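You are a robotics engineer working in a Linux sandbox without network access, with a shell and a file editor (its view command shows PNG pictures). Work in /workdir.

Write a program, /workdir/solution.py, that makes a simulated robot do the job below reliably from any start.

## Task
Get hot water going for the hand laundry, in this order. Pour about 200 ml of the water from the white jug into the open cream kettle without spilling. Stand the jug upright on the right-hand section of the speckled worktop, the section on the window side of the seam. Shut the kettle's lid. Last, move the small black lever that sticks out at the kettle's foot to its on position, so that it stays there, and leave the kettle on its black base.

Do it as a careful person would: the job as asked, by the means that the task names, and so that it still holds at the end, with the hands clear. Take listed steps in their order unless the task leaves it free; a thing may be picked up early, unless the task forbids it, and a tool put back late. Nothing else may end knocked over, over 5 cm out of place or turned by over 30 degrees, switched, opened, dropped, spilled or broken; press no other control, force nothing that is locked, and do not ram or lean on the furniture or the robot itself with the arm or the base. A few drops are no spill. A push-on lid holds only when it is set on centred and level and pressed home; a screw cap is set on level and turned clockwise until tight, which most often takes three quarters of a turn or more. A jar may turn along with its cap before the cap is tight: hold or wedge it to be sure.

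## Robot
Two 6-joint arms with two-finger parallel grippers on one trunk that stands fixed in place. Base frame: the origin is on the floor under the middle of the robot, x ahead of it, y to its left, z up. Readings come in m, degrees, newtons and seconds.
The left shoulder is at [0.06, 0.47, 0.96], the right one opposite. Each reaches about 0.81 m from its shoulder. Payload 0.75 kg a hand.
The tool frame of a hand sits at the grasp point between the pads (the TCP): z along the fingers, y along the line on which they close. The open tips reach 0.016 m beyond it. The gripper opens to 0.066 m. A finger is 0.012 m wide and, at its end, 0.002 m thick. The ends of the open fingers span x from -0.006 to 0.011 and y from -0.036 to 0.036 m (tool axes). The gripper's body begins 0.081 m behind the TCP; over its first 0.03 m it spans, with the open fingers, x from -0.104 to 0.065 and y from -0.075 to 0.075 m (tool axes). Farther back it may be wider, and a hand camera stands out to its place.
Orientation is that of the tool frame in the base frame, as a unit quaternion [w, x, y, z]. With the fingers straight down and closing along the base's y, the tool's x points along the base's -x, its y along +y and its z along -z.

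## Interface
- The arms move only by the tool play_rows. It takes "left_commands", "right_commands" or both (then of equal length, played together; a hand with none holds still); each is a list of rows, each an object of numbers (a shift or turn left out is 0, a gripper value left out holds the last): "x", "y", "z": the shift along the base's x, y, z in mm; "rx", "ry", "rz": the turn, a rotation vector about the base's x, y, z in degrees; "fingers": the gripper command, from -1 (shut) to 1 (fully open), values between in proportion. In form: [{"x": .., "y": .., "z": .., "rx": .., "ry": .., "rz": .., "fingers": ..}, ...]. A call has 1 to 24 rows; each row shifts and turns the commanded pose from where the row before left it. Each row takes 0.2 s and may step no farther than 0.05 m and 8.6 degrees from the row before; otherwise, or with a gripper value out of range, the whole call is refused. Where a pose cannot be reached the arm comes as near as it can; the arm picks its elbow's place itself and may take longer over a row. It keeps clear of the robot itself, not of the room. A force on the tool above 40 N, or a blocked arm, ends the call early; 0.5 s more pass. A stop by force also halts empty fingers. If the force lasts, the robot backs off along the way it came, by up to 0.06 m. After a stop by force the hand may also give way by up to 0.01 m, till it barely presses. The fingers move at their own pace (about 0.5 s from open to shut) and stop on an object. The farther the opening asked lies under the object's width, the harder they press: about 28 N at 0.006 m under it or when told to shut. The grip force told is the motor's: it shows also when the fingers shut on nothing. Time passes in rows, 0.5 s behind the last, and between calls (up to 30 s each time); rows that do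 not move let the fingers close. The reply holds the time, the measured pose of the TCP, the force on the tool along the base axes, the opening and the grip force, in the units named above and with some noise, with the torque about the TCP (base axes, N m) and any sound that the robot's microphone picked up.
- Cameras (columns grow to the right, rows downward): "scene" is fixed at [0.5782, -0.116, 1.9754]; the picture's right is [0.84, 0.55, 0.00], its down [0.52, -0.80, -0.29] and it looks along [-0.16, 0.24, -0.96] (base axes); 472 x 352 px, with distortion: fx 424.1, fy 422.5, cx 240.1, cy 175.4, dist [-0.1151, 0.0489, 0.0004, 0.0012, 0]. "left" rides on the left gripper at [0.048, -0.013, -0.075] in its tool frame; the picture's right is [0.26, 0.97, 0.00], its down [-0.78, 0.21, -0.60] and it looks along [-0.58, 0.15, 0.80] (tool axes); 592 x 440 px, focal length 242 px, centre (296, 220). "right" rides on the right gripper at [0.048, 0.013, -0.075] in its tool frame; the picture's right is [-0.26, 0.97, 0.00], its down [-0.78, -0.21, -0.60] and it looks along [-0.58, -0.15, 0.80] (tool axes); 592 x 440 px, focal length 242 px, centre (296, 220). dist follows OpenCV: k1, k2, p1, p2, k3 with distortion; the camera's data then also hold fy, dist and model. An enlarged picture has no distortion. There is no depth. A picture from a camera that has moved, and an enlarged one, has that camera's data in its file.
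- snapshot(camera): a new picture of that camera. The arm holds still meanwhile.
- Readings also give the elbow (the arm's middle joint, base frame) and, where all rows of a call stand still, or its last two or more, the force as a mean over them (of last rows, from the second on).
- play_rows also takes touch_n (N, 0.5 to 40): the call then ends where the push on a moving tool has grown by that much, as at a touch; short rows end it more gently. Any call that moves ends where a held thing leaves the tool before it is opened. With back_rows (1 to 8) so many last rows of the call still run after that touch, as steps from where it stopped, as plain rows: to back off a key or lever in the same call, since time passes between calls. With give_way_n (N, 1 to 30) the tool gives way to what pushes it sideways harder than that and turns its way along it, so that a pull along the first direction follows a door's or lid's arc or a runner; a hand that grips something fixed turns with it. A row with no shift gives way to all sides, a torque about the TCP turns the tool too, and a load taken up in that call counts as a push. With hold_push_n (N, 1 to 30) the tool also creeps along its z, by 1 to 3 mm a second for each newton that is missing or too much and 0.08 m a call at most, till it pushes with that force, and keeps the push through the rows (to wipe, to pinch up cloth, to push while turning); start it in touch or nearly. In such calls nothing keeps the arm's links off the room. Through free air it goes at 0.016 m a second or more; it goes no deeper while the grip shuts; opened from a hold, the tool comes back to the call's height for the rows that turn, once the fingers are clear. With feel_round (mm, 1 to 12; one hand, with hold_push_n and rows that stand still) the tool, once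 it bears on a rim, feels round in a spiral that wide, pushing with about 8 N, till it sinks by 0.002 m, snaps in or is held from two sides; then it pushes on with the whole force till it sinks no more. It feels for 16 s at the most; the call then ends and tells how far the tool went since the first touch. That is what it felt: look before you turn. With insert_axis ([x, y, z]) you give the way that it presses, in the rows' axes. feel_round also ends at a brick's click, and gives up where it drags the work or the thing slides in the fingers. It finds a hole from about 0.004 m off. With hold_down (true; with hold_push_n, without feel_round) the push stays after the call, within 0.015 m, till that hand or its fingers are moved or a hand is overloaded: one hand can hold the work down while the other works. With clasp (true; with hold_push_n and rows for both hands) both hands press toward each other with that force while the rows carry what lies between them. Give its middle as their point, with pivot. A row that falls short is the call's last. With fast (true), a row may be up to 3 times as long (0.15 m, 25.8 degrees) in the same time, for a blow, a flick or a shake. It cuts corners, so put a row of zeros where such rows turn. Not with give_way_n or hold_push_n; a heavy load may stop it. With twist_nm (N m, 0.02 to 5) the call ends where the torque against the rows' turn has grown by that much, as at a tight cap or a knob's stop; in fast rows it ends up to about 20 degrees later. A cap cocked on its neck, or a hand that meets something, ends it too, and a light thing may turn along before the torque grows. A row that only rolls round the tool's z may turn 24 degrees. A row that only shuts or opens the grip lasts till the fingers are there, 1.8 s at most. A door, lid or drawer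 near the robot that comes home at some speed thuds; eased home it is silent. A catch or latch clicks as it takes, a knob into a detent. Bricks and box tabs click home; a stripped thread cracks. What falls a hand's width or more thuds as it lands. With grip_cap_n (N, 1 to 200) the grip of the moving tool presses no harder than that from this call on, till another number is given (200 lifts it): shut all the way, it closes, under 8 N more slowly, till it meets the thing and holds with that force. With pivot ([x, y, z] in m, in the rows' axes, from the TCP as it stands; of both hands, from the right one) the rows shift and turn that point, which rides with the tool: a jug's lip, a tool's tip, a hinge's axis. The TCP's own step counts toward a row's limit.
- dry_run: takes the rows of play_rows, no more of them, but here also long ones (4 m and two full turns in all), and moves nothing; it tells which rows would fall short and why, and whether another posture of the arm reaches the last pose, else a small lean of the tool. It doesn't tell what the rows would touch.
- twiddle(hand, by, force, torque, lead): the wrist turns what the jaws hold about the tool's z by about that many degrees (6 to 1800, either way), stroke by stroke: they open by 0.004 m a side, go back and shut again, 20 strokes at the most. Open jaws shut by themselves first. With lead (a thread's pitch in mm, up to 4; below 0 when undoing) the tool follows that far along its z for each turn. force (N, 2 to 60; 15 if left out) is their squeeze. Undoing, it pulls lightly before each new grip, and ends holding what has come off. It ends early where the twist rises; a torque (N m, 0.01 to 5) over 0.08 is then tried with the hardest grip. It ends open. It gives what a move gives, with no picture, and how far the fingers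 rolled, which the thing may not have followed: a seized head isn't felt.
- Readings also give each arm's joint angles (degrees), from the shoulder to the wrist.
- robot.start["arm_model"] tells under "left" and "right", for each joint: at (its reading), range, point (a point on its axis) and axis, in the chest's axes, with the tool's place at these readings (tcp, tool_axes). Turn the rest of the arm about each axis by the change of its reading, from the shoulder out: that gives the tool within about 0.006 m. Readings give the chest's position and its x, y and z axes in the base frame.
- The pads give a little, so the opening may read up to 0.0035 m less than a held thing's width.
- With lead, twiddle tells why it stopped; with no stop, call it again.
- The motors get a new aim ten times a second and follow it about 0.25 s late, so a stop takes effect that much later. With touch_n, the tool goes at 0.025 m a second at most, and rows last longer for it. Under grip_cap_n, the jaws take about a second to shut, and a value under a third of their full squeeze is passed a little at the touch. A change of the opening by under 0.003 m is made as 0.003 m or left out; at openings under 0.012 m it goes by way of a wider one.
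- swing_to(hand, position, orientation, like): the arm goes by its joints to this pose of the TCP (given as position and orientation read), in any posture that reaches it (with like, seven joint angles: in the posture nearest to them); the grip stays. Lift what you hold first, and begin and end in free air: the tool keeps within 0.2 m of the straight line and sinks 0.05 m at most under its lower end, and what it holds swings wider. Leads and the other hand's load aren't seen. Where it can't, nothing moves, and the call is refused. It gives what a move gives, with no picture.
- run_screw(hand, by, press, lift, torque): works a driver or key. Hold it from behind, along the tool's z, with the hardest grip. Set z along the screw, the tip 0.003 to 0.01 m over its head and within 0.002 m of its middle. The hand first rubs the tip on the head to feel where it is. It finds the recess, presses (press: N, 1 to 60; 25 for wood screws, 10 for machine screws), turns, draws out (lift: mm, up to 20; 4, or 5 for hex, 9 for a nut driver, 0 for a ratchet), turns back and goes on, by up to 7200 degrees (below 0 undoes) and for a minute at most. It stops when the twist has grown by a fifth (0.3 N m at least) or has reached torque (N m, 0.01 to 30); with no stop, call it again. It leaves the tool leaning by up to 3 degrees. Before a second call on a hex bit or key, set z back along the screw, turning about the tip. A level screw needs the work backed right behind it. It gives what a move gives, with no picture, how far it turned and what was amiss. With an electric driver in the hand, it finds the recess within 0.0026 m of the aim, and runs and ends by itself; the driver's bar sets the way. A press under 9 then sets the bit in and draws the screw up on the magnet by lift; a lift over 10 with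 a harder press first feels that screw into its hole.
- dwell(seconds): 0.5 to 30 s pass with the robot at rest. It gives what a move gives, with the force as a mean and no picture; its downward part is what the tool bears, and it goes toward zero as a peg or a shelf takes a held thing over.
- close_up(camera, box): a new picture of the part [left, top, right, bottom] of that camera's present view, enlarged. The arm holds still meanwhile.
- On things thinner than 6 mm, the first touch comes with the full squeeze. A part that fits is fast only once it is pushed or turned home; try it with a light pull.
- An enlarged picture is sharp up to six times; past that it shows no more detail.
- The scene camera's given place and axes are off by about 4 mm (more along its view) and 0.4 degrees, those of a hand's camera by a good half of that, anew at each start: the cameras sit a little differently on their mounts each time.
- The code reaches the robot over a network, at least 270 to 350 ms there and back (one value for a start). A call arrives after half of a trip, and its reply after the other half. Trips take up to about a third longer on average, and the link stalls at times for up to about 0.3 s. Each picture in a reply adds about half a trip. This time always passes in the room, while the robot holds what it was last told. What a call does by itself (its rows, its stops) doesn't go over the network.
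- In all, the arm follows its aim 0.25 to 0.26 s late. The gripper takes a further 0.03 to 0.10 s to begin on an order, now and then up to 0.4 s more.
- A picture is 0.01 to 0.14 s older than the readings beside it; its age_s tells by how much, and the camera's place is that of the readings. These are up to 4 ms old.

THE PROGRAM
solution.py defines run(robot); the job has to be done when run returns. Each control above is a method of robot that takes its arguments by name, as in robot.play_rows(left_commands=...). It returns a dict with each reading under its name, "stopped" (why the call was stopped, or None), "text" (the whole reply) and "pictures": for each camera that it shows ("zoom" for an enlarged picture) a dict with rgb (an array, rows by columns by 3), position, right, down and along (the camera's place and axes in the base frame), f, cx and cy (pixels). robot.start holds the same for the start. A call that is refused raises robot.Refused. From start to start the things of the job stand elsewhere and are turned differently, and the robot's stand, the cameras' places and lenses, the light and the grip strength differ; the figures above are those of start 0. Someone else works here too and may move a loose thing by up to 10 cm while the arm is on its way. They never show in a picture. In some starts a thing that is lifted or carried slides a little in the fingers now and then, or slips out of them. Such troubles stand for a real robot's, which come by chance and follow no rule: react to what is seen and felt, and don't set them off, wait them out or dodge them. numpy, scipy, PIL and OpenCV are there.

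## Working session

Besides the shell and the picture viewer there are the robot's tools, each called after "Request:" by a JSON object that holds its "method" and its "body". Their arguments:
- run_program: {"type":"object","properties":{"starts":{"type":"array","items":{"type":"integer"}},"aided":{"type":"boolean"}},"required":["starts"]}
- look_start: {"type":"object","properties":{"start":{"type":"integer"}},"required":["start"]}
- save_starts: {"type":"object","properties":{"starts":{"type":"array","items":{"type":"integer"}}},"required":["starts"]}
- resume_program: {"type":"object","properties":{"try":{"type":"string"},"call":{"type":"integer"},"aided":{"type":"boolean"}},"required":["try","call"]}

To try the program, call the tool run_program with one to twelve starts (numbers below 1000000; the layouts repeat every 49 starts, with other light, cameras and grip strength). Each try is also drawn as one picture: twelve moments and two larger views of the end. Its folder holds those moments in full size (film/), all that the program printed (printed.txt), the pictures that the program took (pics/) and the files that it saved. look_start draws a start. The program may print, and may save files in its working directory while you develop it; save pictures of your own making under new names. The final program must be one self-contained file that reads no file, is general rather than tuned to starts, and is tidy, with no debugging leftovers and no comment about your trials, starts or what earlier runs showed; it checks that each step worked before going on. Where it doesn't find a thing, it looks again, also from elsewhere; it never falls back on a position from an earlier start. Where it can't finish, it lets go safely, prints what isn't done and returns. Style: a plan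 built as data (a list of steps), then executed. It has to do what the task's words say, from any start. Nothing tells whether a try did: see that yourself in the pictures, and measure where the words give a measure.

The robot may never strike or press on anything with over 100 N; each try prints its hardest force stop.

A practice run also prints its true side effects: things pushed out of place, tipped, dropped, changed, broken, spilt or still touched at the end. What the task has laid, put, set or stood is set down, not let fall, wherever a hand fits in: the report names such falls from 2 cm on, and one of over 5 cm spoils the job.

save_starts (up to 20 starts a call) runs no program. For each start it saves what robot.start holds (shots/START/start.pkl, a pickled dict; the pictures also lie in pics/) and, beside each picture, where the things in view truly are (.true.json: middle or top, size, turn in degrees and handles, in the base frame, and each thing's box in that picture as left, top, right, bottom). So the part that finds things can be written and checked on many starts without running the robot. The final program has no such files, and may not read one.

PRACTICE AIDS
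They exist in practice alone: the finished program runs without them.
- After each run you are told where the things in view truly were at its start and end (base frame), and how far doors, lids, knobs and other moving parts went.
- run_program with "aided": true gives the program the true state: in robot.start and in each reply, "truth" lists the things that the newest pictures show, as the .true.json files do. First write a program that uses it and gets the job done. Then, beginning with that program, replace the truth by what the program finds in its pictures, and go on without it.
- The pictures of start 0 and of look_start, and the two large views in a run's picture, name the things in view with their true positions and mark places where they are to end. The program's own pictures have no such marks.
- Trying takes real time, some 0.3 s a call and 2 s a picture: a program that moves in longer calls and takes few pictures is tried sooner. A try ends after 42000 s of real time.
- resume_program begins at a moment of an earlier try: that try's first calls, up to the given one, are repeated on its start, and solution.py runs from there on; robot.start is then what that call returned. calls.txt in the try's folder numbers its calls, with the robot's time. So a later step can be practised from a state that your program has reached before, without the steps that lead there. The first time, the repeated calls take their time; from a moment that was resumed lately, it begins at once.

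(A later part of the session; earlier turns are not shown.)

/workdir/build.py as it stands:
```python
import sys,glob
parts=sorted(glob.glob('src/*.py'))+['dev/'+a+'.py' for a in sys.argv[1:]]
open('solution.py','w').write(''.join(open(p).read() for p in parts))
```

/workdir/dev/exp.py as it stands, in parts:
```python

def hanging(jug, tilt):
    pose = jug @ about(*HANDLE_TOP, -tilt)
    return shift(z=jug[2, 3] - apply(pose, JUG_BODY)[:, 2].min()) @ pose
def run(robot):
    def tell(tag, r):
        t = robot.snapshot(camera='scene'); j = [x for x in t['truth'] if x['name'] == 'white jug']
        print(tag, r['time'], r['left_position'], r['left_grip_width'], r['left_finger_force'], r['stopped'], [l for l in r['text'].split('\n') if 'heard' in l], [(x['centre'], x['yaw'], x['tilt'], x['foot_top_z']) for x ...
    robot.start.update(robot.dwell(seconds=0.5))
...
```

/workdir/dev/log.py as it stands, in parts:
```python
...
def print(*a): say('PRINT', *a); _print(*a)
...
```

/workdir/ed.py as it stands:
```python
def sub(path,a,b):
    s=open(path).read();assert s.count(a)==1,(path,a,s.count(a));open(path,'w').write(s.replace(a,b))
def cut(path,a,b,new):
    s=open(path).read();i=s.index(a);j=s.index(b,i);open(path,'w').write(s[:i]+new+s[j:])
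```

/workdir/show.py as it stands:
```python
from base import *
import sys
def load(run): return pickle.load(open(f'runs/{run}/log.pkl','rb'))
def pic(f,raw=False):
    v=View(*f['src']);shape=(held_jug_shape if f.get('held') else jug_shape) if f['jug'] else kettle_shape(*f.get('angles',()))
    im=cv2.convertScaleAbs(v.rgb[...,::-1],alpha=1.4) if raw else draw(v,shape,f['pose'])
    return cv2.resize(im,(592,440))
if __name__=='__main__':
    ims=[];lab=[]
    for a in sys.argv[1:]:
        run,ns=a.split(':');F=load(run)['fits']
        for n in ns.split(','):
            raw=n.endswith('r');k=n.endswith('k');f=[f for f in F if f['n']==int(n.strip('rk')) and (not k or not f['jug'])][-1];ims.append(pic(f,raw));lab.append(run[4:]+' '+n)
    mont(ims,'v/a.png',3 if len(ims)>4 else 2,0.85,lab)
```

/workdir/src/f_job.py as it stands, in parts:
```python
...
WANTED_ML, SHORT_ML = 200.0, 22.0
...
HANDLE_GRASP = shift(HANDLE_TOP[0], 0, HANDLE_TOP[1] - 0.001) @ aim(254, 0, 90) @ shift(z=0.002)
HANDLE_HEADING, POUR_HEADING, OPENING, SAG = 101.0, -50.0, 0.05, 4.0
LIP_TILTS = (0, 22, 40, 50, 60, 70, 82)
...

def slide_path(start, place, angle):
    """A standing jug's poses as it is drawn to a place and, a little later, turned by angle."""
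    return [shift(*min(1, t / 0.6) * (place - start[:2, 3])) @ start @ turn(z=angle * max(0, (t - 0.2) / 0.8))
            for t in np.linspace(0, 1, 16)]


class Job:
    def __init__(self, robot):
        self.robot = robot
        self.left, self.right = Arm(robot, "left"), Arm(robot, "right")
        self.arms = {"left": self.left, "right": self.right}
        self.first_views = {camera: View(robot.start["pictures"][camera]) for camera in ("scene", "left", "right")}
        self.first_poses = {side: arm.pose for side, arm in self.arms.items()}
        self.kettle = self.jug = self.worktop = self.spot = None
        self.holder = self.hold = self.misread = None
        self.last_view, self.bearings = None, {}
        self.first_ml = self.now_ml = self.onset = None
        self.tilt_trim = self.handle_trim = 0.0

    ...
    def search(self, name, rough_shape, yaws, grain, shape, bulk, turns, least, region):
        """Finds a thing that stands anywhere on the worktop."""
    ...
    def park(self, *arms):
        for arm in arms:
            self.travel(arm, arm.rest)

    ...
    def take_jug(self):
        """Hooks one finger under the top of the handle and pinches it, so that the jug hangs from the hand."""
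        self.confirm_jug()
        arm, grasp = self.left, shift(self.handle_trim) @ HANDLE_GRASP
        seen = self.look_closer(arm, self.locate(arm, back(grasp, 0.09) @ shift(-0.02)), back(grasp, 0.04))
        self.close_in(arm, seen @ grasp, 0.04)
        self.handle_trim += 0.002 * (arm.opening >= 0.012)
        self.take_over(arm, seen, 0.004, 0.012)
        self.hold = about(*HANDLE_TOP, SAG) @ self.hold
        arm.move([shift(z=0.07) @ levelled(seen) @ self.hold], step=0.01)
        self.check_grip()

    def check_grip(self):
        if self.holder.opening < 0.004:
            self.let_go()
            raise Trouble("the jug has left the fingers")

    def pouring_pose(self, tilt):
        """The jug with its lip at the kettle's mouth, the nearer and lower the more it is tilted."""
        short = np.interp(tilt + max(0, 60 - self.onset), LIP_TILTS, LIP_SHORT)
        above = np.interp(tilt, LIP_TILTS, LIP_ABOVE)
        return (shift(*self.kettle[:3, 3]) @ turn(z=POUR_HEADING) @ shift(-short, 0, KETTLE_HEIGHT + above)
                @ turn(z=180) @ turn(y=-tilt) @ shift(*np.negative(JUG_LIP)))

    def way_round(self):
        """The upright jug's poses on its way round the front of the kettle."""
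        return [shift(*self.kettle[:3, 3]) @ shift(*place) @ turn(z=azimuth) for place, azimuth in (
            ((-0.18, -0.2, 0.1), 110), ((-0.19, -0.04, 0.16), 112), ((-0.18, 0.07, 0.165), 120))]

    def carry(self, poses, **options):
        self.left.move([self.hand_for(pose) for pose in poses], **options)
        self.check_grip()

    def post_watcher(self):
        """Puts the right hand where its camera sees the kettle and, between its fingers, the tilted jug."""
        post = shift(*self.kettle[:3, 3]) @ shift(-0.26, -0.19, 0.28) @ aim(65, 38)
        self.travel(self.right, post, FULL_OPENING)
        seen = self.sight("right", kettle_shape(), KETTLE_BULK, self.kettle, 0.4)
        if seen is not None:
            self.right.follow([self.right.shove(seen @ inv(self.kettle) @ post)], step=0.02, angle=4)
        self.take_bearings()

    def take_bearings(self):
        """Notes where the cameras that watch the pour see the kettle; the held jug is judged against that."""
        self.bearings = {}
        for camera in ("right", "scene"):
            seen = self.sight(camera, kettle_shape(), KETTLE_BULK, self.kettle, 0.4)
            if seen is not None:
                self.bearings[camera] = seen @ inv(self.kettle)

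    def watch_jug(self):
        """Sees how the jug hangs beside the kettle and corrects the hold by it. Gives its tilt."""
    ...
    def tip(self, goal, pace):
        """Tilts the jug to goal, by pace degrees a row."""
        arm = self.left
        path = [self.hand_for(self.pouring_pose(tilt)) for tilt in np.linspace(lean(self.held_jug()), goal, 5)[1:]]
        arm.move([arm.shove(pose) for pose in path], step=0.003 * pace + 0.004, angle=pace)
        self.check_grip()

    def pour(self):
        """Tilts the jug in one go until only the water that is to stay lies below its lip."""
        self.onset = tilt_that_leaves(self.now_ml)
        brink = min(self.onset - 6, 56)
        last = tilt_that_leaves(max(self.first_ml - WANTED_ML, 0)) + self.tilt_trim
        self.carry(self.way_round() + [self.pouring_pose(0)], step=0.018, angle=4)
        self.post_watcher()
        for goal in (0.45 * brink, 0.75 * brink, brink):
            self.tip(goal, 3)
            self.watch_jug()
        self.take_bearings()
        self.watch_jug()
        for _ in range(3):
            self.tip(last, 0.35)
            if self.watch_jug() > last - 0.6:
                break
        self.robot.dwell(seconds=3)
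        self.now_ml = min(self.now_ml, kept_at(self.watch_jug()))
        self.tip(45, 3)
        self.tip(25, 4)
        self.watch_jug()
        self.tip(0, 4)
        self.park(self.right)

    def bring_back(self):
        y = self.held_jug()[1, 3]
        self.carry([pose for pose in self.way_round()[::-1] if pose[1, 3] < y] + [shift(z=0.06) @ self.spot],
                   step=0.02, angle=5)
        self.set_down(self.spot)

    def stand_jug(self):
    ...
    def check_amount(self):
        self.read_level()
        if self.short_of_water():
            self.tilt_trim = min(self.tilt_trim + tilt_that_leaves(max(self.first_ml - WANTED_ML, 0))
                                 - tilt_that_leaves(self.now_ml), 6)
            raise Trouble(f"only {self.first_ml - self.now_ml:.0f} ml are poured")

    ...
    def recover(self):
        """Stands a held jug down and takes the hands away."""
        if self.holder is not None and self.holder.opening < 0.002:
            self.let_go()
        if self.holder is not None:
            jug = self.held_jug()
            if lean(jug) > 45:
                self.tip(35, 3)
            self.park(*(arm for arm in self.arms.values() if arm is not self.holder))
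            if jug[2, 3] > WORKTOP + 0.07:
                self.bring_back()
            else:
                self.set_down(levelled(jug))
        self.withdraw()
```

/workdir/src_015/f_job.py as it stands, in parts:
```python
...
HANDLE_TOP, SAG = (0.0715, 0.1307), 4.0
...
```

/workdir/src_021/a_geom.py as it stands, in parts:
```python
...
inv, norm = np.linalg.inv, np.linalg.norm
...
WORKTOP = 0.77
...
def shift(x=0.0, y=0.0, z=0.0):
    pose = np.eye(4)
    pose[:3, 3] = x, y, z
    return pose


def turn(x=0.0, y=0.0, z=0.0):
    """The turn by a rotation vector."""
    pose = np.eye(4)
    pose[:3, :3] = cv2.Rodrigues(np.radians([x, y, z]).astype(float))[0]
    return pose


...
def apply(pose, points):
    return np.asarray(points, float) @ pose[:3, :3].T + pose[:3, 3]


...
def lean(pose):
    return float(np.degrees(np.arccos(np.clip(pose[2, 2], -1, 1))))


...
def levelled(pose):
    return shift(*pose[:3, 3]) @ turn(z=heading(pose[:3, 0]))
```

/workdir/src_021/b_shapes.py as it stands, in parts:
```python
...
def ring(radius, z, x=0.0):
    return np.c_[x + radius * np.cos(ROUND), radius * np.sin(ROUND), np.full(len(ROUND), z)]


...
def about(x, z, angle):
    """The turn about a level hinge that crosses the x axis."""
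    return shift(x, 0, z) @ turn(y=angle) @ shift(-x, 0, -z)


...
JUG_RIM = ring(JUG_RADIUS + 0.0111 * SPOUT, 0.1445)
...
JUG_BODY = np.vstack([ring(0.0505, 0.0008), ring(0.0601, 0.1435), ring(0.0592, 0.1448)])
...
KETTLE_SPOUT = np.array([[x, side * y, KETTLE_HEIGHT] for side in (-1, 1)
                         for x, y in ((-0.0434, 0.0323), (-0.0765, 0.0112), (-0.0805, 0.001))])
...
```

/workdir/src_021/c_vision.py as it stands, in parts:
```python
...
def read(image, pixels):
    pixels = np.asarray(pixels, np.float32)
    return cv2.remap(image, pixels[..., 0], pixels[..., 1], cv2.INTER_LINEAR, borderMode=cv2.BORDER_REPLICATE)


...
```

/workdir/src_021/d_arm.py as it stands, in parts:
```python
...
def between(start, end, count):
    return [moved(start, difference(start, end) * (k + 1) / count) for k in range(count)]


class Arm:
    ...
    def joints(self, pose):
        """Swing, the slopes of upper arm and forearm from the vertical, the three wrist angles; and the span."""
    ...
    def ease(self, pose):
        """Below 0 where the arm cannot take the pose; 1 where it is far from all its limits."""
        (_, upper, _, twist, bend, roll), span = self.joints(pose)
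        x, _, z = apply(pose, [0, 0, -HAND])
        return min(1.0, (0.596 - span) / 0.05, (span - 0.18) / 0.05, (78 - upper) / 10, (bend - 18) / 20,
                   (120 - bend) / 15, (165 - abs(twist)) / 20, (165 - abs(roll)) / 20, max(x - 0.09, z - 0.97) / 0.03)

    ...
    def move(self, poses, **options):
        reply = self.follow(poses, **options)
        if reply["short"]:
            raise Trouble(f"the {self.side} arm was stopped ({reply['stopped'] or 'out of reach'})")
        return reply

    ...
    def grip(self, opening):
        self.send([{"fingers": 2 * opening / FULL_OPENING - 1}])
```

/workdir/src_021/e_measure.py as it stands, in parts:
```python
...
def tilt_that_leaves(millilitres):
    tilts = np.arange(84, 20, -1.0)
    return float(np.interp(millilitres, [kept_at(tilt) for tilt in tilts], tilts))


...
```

```bash
cd /workdir && python - <<'E'
from ed import *
p='src/f_job.py'
sub(p,"HANDLE_HEADING, POUR_HEADING, OPENING, SAG = 101.0, -50.0, 0.05, 4.0","HANDLE_HEADING, POUR_HEADING, OPENING, HANG = 101.0, -50.0, 0.05, 34.0")
sub(p,'''def slide_path(''','''def hanging(jug, tilt):
    """An upright jug's pose, tilted toward its lip about the top of its handle, with its foot kept as high."""
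    pose = jug @ about(*HANDLE_TOP, -tilt)
    return shift(z=jug[2, 3] - apply(pose, JUG_BODY)[:, 2].min()) @ pose


def slide_path(''')
sub(p,'''        """Hooks one finger under the top of the handle and pinches it, so that the jug hangs from the hand."""
''','''        """Hooks one finger under the top of the handle, pinches it, and tilts the jug on its foot to about
        the angle at which it would hang by itself. Its weight then does not work against the grip."""
''')
sub(p,'''        self.hold = about(*HANDLE_TOP, SAG) @ self.hold
        arm.move([shift(z=0.07) @ levelled(seen) @ self.hold], step=0.01)
        self.check_grip()
''','''        self.onset = tilt_that_leaves(self.now_ml)
        self.hang = min(HANG, self.onset - 24)
        borne = shift(z=0.022) @ inv(self.misread) @ levelled(seen)
        self.carry([hanging(borne, tilt) for tilt in np.linspace(0, self.hang, 10)]
                   + [hanging(shift(z=0.05) @ borne, self.hang)], step=0.01, angle=3)
''')
sub(p,"self.first_ml = self.now_ml = self.onset = None","self.first_ml = self.now_ml = self.onset = self.hang = None")
sub(p,'''        """The upright jug's poses on its way round the front of the kettle."""
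        return [shift(*self.kettle[:3, 3]) @ shift(*place) @ turn(z=azimuth) for place, azimuth in (
            ((-0.18, -0.2, 0.1), 110), ((-0.19, -0.04, 0.16), 112), ((-0.18, 0.07, 0.165), 120))]
''','''        """The hanging jug's poses on its way round the front of the kettle."""
        stops = (((-0.18, -0.2, 0.085), 110), ((-0.19, -0.04, 0.13), 112), ((-0.18, 0.07, 0.155), 120))
        return [hanging(shift(*self.kettle[:3, 3] + place) @ turn(z=azimuth), self.hang) for place, azimuth in stops]
''')
cut(p,'''        self.onset = tilt_that_leaves(self.now_ml)
        brink''','''        self.take_bearings()
        self.watch_jug()
        for _ in range(3):''','''        brink = min(self.onset - 6, 56)
        last = tilt_that_leaves(max(self.first_ml - WANTED_ML, 0)) + self.tilt_trim
        self.carry(self.way_round() + [self.pouring_pose(self.hang - 4)], step=0.018, angle=4)
        self.post_watcher()
        self.watch_jug()
        for goal in (brink - 10, brink):
            self.tip(goal, 3)
            self.watch_jug()
''')
sub(p,'''        self.tip(45, 3)
        self.tip(25, 4)
        self.watch_jug()
        self.tip(0, 4)
        self.park(self.right)
''','''        self.tip(self.hang, 3)
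        self.watch_jug()
        self.park(self.right)
''')
sub(p,'''        self.carry([pose for pose in self.way_round()[::-1] if pose[1, 3] < y] + [shift(z=0.06) @ self.spot],
                   step=0.02, angle=5)
''','''        self.carry([pose for pose in self.way_round()[::-1] if pose[1, 3] < y]
                   + [hanging(shift(z=0.06) @ self.spot, self.hang)], step=0.02, angle=5)
        self.carry([hanging(shift(z=0.04) @ self.spot, tilt) for tilt in np.linspace(self.hang, 0, 5)], angle=4)
''')
sub(p,'''            self.tilt_trim = min(self.tilt_trim + tilt_that_leaves(max(self.first_ml - WANTED_ML, 0))
                                 - tilt_that_leaves(self.now_ml), 6)
''','''            missing = tilt_that_leaves(max(self.first_ml - WANTED_ML, 0)) - tilt_that_leaves(self.now_ml)
            self.tilt_trim = min(self.tilt_trim + missing / 2, 6)
''')
sub(p,'''                self.tip(35, 3)
''','''                self.tip(self.hang, 3)
''')
sub(p,"if jug[2, 3] > WORKTOP + 0.07:","if jug[2, 3] > WORKTOP + 0.07 or lean(jug) > 20:")
E
cat > t38.py <<'E'
from base import *
class A(Arm):
    def __init__(s,side):
        s.side=side; s.shoulder=np.array([0.06, 0.47 if side == "left" else -0.47, 0.96])
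for kx,ky in ((0.57,0.229),(0.52,0.229),(0.57,0.279),(0.52,0.279)):
    j=Job.__new__(Job); j.left=A('left'); j.kettle=shift(kx,ky,0.77)@turn(z=-90); j.hang=34; j.onset=60
    spot=shift(0.43,ky-0.29,0.77)@turn(z=101)
    print('kettle',kx,ky)
    stops=[hanging(shift(z=0.022)@spot,t) for t in (0,17,34)]+[hanging(shift(z=0.07)@spot,34)]+j.way_round()+[j.pouring_pose(t) for t in (30,45,55,77)]
    hs=[p@HANDLE_GRASP for p in stops]
    for a,b in zip(hs,hs[1:]):
        ps=between(a,b,8)
        out=[]
        for h in ps:
            P=apply(h@inv(HANDLE_GRASP),np.vstack([ring(0.0505+0.066*z,z) for z in np.linspace(0,.145,12)]+[JUG_RIM]))
            Q=apply(inv(j.kettle),P); r=np.hypot(Q[:,0],Q[:,1]); R=np.interp(Q[:,2],[0,.025,.033,.212],[.09,.09,.08,.06])
            d=np.hypot(np.maximum(r-R,0),np.maximum(Q[:,2]-.212,0)).min()
            ds=norm(Q[:,None]-KETTLE_SPOUT[None],axis=-1).min()
            out.append((j.left.ease(h),d,ds,P[:,2].min()-.77))
        o=np.array(out).min(0)
        print('  ',b[:3,3].round(3),'ease %.2f kettle %.3f spout %.3f foot %.3f'%tuple(o), j.left.joints(b)[0].round())
E
python t38.py; python show.py 022_start2:36,39,103,106
```

```text
kettle 0.57 0.229
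   [0.418 0.011 0.95 ] ease 1.00 kettle 0.162 spout 0.292 foot 0.020 [-70.  51. 129. 102.  68. -23.]
   [0.418 0.011 0.967] ease 1.00 kettle 0.136 spout 0.271 foot 0.019 [-70.  48. 124.  95.  67.   0.]
   [0.418 0.011 1.015] ease 1.00 kettle 0.137 spout 0.251 foot 0.027 [-70.  44. 117.  92.  66.   7.]
   [0.367 0.098 1.03 ] ease 1.00 kettle 0.120 spout 0.206 foot 0.071 [-74.  31. 123.  87.  78.   1.]
   [0.354 0.257 1.075] ease 1.00 kettle 0.087 spout 0.123 foot 0.090 [-68.   1. 122.  90.  74.   2.]
   [0.355 0.363 1.1  ] ease 1.00 kettle 0.086 spout 0.112 foot 0.132 [-57. -15. 115.  89.  72.  10.]
   [0.441 0.386 1.111] ease 1.00 kettle 0.060 spout 0.062 foot 0.156 [-40.  -1. 115.  93.  65.   5.]
   [0.47  0.351 1.122] ease 1.00 kettle 0.039 spout 0.042 foot 0.168 [-42.   7. 110.  86.  68.  27.]
   [0.491 0.326 1.121] ease 1.00 kettle 0.022 spout 0.026 foot 0.174 [-43.  14. 108.  82.  70.  40.]
   [0.526 0.284 1.131] ease 1.00 kettle 0.014 spout 0.019 foot 0.180 [-44.  26.  99.  76.  78.  70.]
kettle 0.52 0.229
   [0.418 0.011 0.95 ] ease 1.00 kettle 0.141 spout 0.280 foot 0.020 [-70.  51. 129. 102.  68. -23.]
   [0.418 0.011 0.967] ease 1.00 kettle 0.111 spout 0.256 foot 0.019 [-70.  48. 124.  95.  67.   0.]
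   [0.418 0.011 1.015] ease 1.00 kettle 0.112 spout 0.235 foot 0.027 [-70.  44. 117.  92.  66.   7.]
   [0.317 0.098 1.03 ] ease 1.00 kettle 0.108 spout 0.206 foot 0.071 [-81.  29. 124.  84.  83.  -0.]
   [0.304 0.257 1.075] ease 1.00 kettle 0.087 spout 0.123 foot 0.090 [-79.  -1. 122.  84.  83.   1.]
   [0.305 0.363 1.1  ] ease 1.00 kettle 0.086 spout 0.112 foot 0.132 [-71. -20. 113.  83.  85.  10.]
   [0.391 0.386 1.111] ease 1.00 kettle 0.060 spout 0.062 foot 0.156 [-48.  -8. 114.  89.  72.   6.]
   [0.42  0.351 1.122] ease 1.00 kettle 0.039 spout 0.042 foot 0.168 [-49.   1. 110.  84.  74.  26.]
   [0.441 0.326 1.121] ease 1.00 kettle 0.022 spout 0.026 foot 0.174 [-49.   7. 109.  81.  76.  37.]
   [0.476 0.284 1.131] ease 1.00 kettle 0.014 spout 0.019 foot 0.180 [-49.  20. 102.  76.  82.  66.]
kettle 0.57 0.279
   [0.418 0.061 0.95 ] ease 1.00 kettle 0.162 spout 0.292 foot 0.020 [-68.  44. 135. 106.  68. -31.]
   [0.418 0.061 0.967] ease 1.00 kettle 0.136 spout 0.271 foot 0.019 [-68.  41. 130.  99.  66.  -7.]
   [0.418 0.061 1.015] ease 1.00 kettle 0.137 spout 0.251 foot 0.027 [-68.  36. 123.  96.  65.   1.]
   [0.367 0.148 1.03 ] ease 1.00 kettle 0.120 spout 0.206 foot 0.071 [-72.  23. 127.  89.  76.  -3.]
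   [0.354 0.307 1.075] ease 1.00 kettle 0.087 spout 0.123 foot 0.090 [-63.  -7. 122.  92.  70.   2.]
   [0.355 0.413 1.1  ] ease 1.00 kettle 0.086 spout 0.112 foot 0.132 [-47. -24. 111.  91.  62.  14.]
   [0.441 0.436 1.111] ease 1.00 kettle 0.060 spout 0.062 foot 0.156 [-31.  -7. 115.  97.  57.   5.]
   [0.47  0.401 1.122] ease 1.00 kettle 0.039 spout 0.042 foot 0.168 [-34.   1. 110.  88.  61.  27.]
   [0.491 0.376 1.121] ease 1.00 kettle 0.022 spout 0.026 foot 0.174 [-36.   8. 109.  84.  64.  39.]
   [0.526 0.334 1.131] ease 1.00 kettle 0.014 spout 0.019 foot 0.180 [-39.  20. 102.  77.  73.  68.]
kettle 0.52 0.279
   [0.418 0.061 0.95 ] ease 1.00 kettle 0.141 spout 0.280 foot 0.020 [-68.  44. 135. 106.  68. -31.]
   [0.418 0.061 0.967] ease 1.00 kettle 0.111 spout 0.256 foot 0.019 [-68.  41. 130.  99.  66.  -7.]
   [0.418 0.061 1.015] ease 1.00 kettle 0.112 spout 0.235 foot 0.027 [-68.  36. 123.  96.  65.   1.]
   [0.317 0.148 1.03 ] ease 1.00 kettle 0.108 spout 0.206 foot 0.071 [-80.  22. 128.  85.  82.  -4.]
   [0.304 0.307 1.075] ease 1.00 kettle 0.087 spout 0.123 foot 0.090 [-76. -11. 121.  85.  81.   3.]
   [0.305 0.413 1.1  ] ease 0.65 kettle 0.086 spout 0.112 foot 0.132 [-64. -32. 107.  84.  78.  17.]
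   [0.391 0.436 1.111] ease 0.74 kettle 0.060 spout 0.062 foot 0.156 [-38. -15. 113.  92.  63.   7.]
   [0.42  0.401 1.122] ease 1.00 kettle 0.039 spout 0.042 foot 0.168 [-41.  -6. 110.  86.  67.  27.]
   [0.441 0.376 1.121] ease 1.00 kettle 0.022 spout 0.026 foot 0.174 [-42.   1. 109.  83.  70.  38.]
   [0.476 0.334 1.131] ease 1.00 kettle 0.014 spout 0.019 foot 0.180 [-44.  13. 104.  77.  77.  65.]
```

View /workdir/v/a.png

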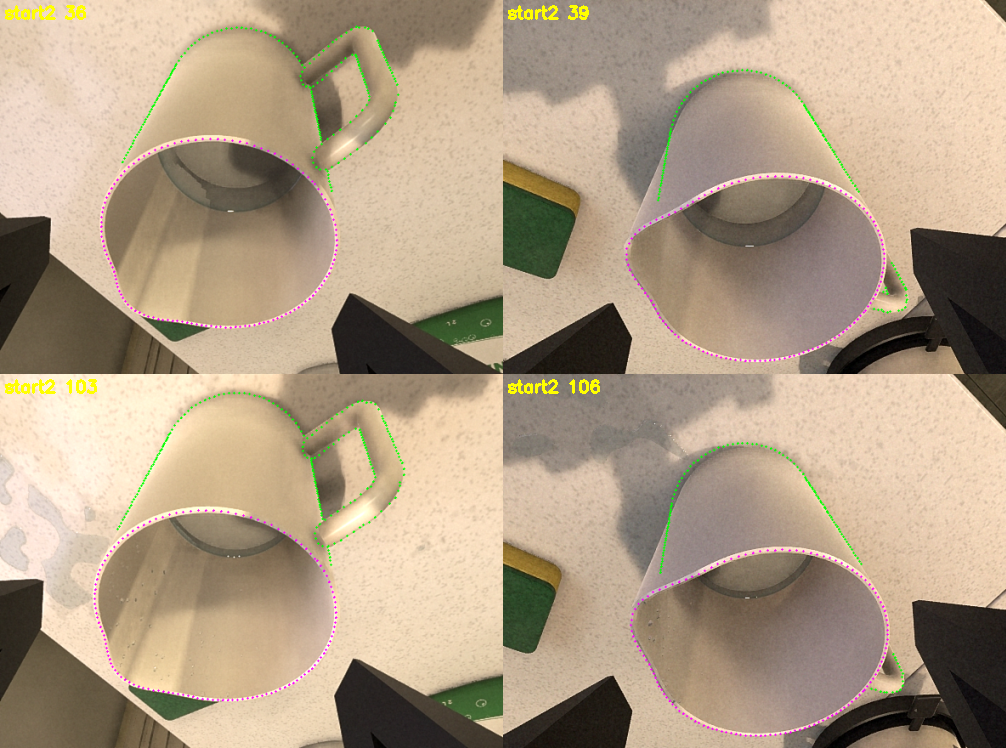

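```bash
cd /workdir && cat > t39.py <<'E'
import re,glob,numpy as np
R=[]
for f in sorted(glob.glob('runs/02[0-2]_*/dev.txt')):
    L=open(f).read().split('\n'); P=[]
    for i,l in enumerate(L):
        if ' level ' in l and 'match jug read_level' in L[i-1]:
            m=L[i-1]; g=lambda k: float((re.search(k+r' ([\d.]+)',m) or [0,0])[1])
            v=l.split()[-1]
            P.append((int(l.split()[0]),None if v=='None' else int(v),g('all'),g('body')))
    for a,b in zip(P,P[1:]):
        if b[0]-a[0]<=4 and a[1] and b[1]: R.append((abs(a[1]-b[1]),f.split('/')[1],a[1:],b[1:]))
R.sort(reverse=True)
for r in R[:14]: print(r)
print(len(R),np.median([r[0] for r in R]))
print('body shares', np.percentile([r[2][2] for r in R],[5,25,50,75]),np.percentile([r[3][2] for r in R],[5,25,50,75]))
E
python t39.py
```

```text
(23, '022_start2', (92, 0.92, 0.91), (115, 0.75, 0.62))
(18, '022_start2', (290, 0.89, 0.83), (308, 0.8, 0.68))
(13, '022_start37', (59, 0.86, 0.74), (72, 0.86, 0.71))
(9, '022_start37', (59, 0.87, 0.73), (68, 0.87, 0.68))
(8, '021_start34', (284, 0.9, 0.9), (276, 0.81, 0.65))
(7, '020_start22', (70, 0.9, 0.82), (77, 0.83, 0.7))
(6, '022_start32', (270, 0.86, 0.83), (264, 0.85, 0.7))
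(6, '021_start38', (256, 0.91, 0.84), (250, 0.77, 0.63))
(6, '021_start0', (53, 0.88, 0.82), (59, 0.84, 0.66))
(6, '020_start30', (280, 0.87, 0.95), (286, 0.72, 0.59))
(6, '020_start24', (290, 0.89, 0.87), (284, 0.86, 0.93))
(4, '022_start8', (252, 0.85, 0.69), (248, 0.86, 0.71))
(4, '022_start5', (292, 0.86, 0.78), (288, 0.83, 0.63))
(4, '022_start5', (94, 0.87, 0.81), (90, 0.83, 0.64))
75 2.0
body shares [0.687 0.78  0.84  0.895] [0.607 0.645 0.66  0.68 ]
```

```bash
cd /workdir && sed -i "s/^MODES = .*/MODES = {116: 'pour5', 27: 'pour1'}/" dev/fault.py && python build.py log tail fault && python -c "import solution"
```

```text
(no output)
```

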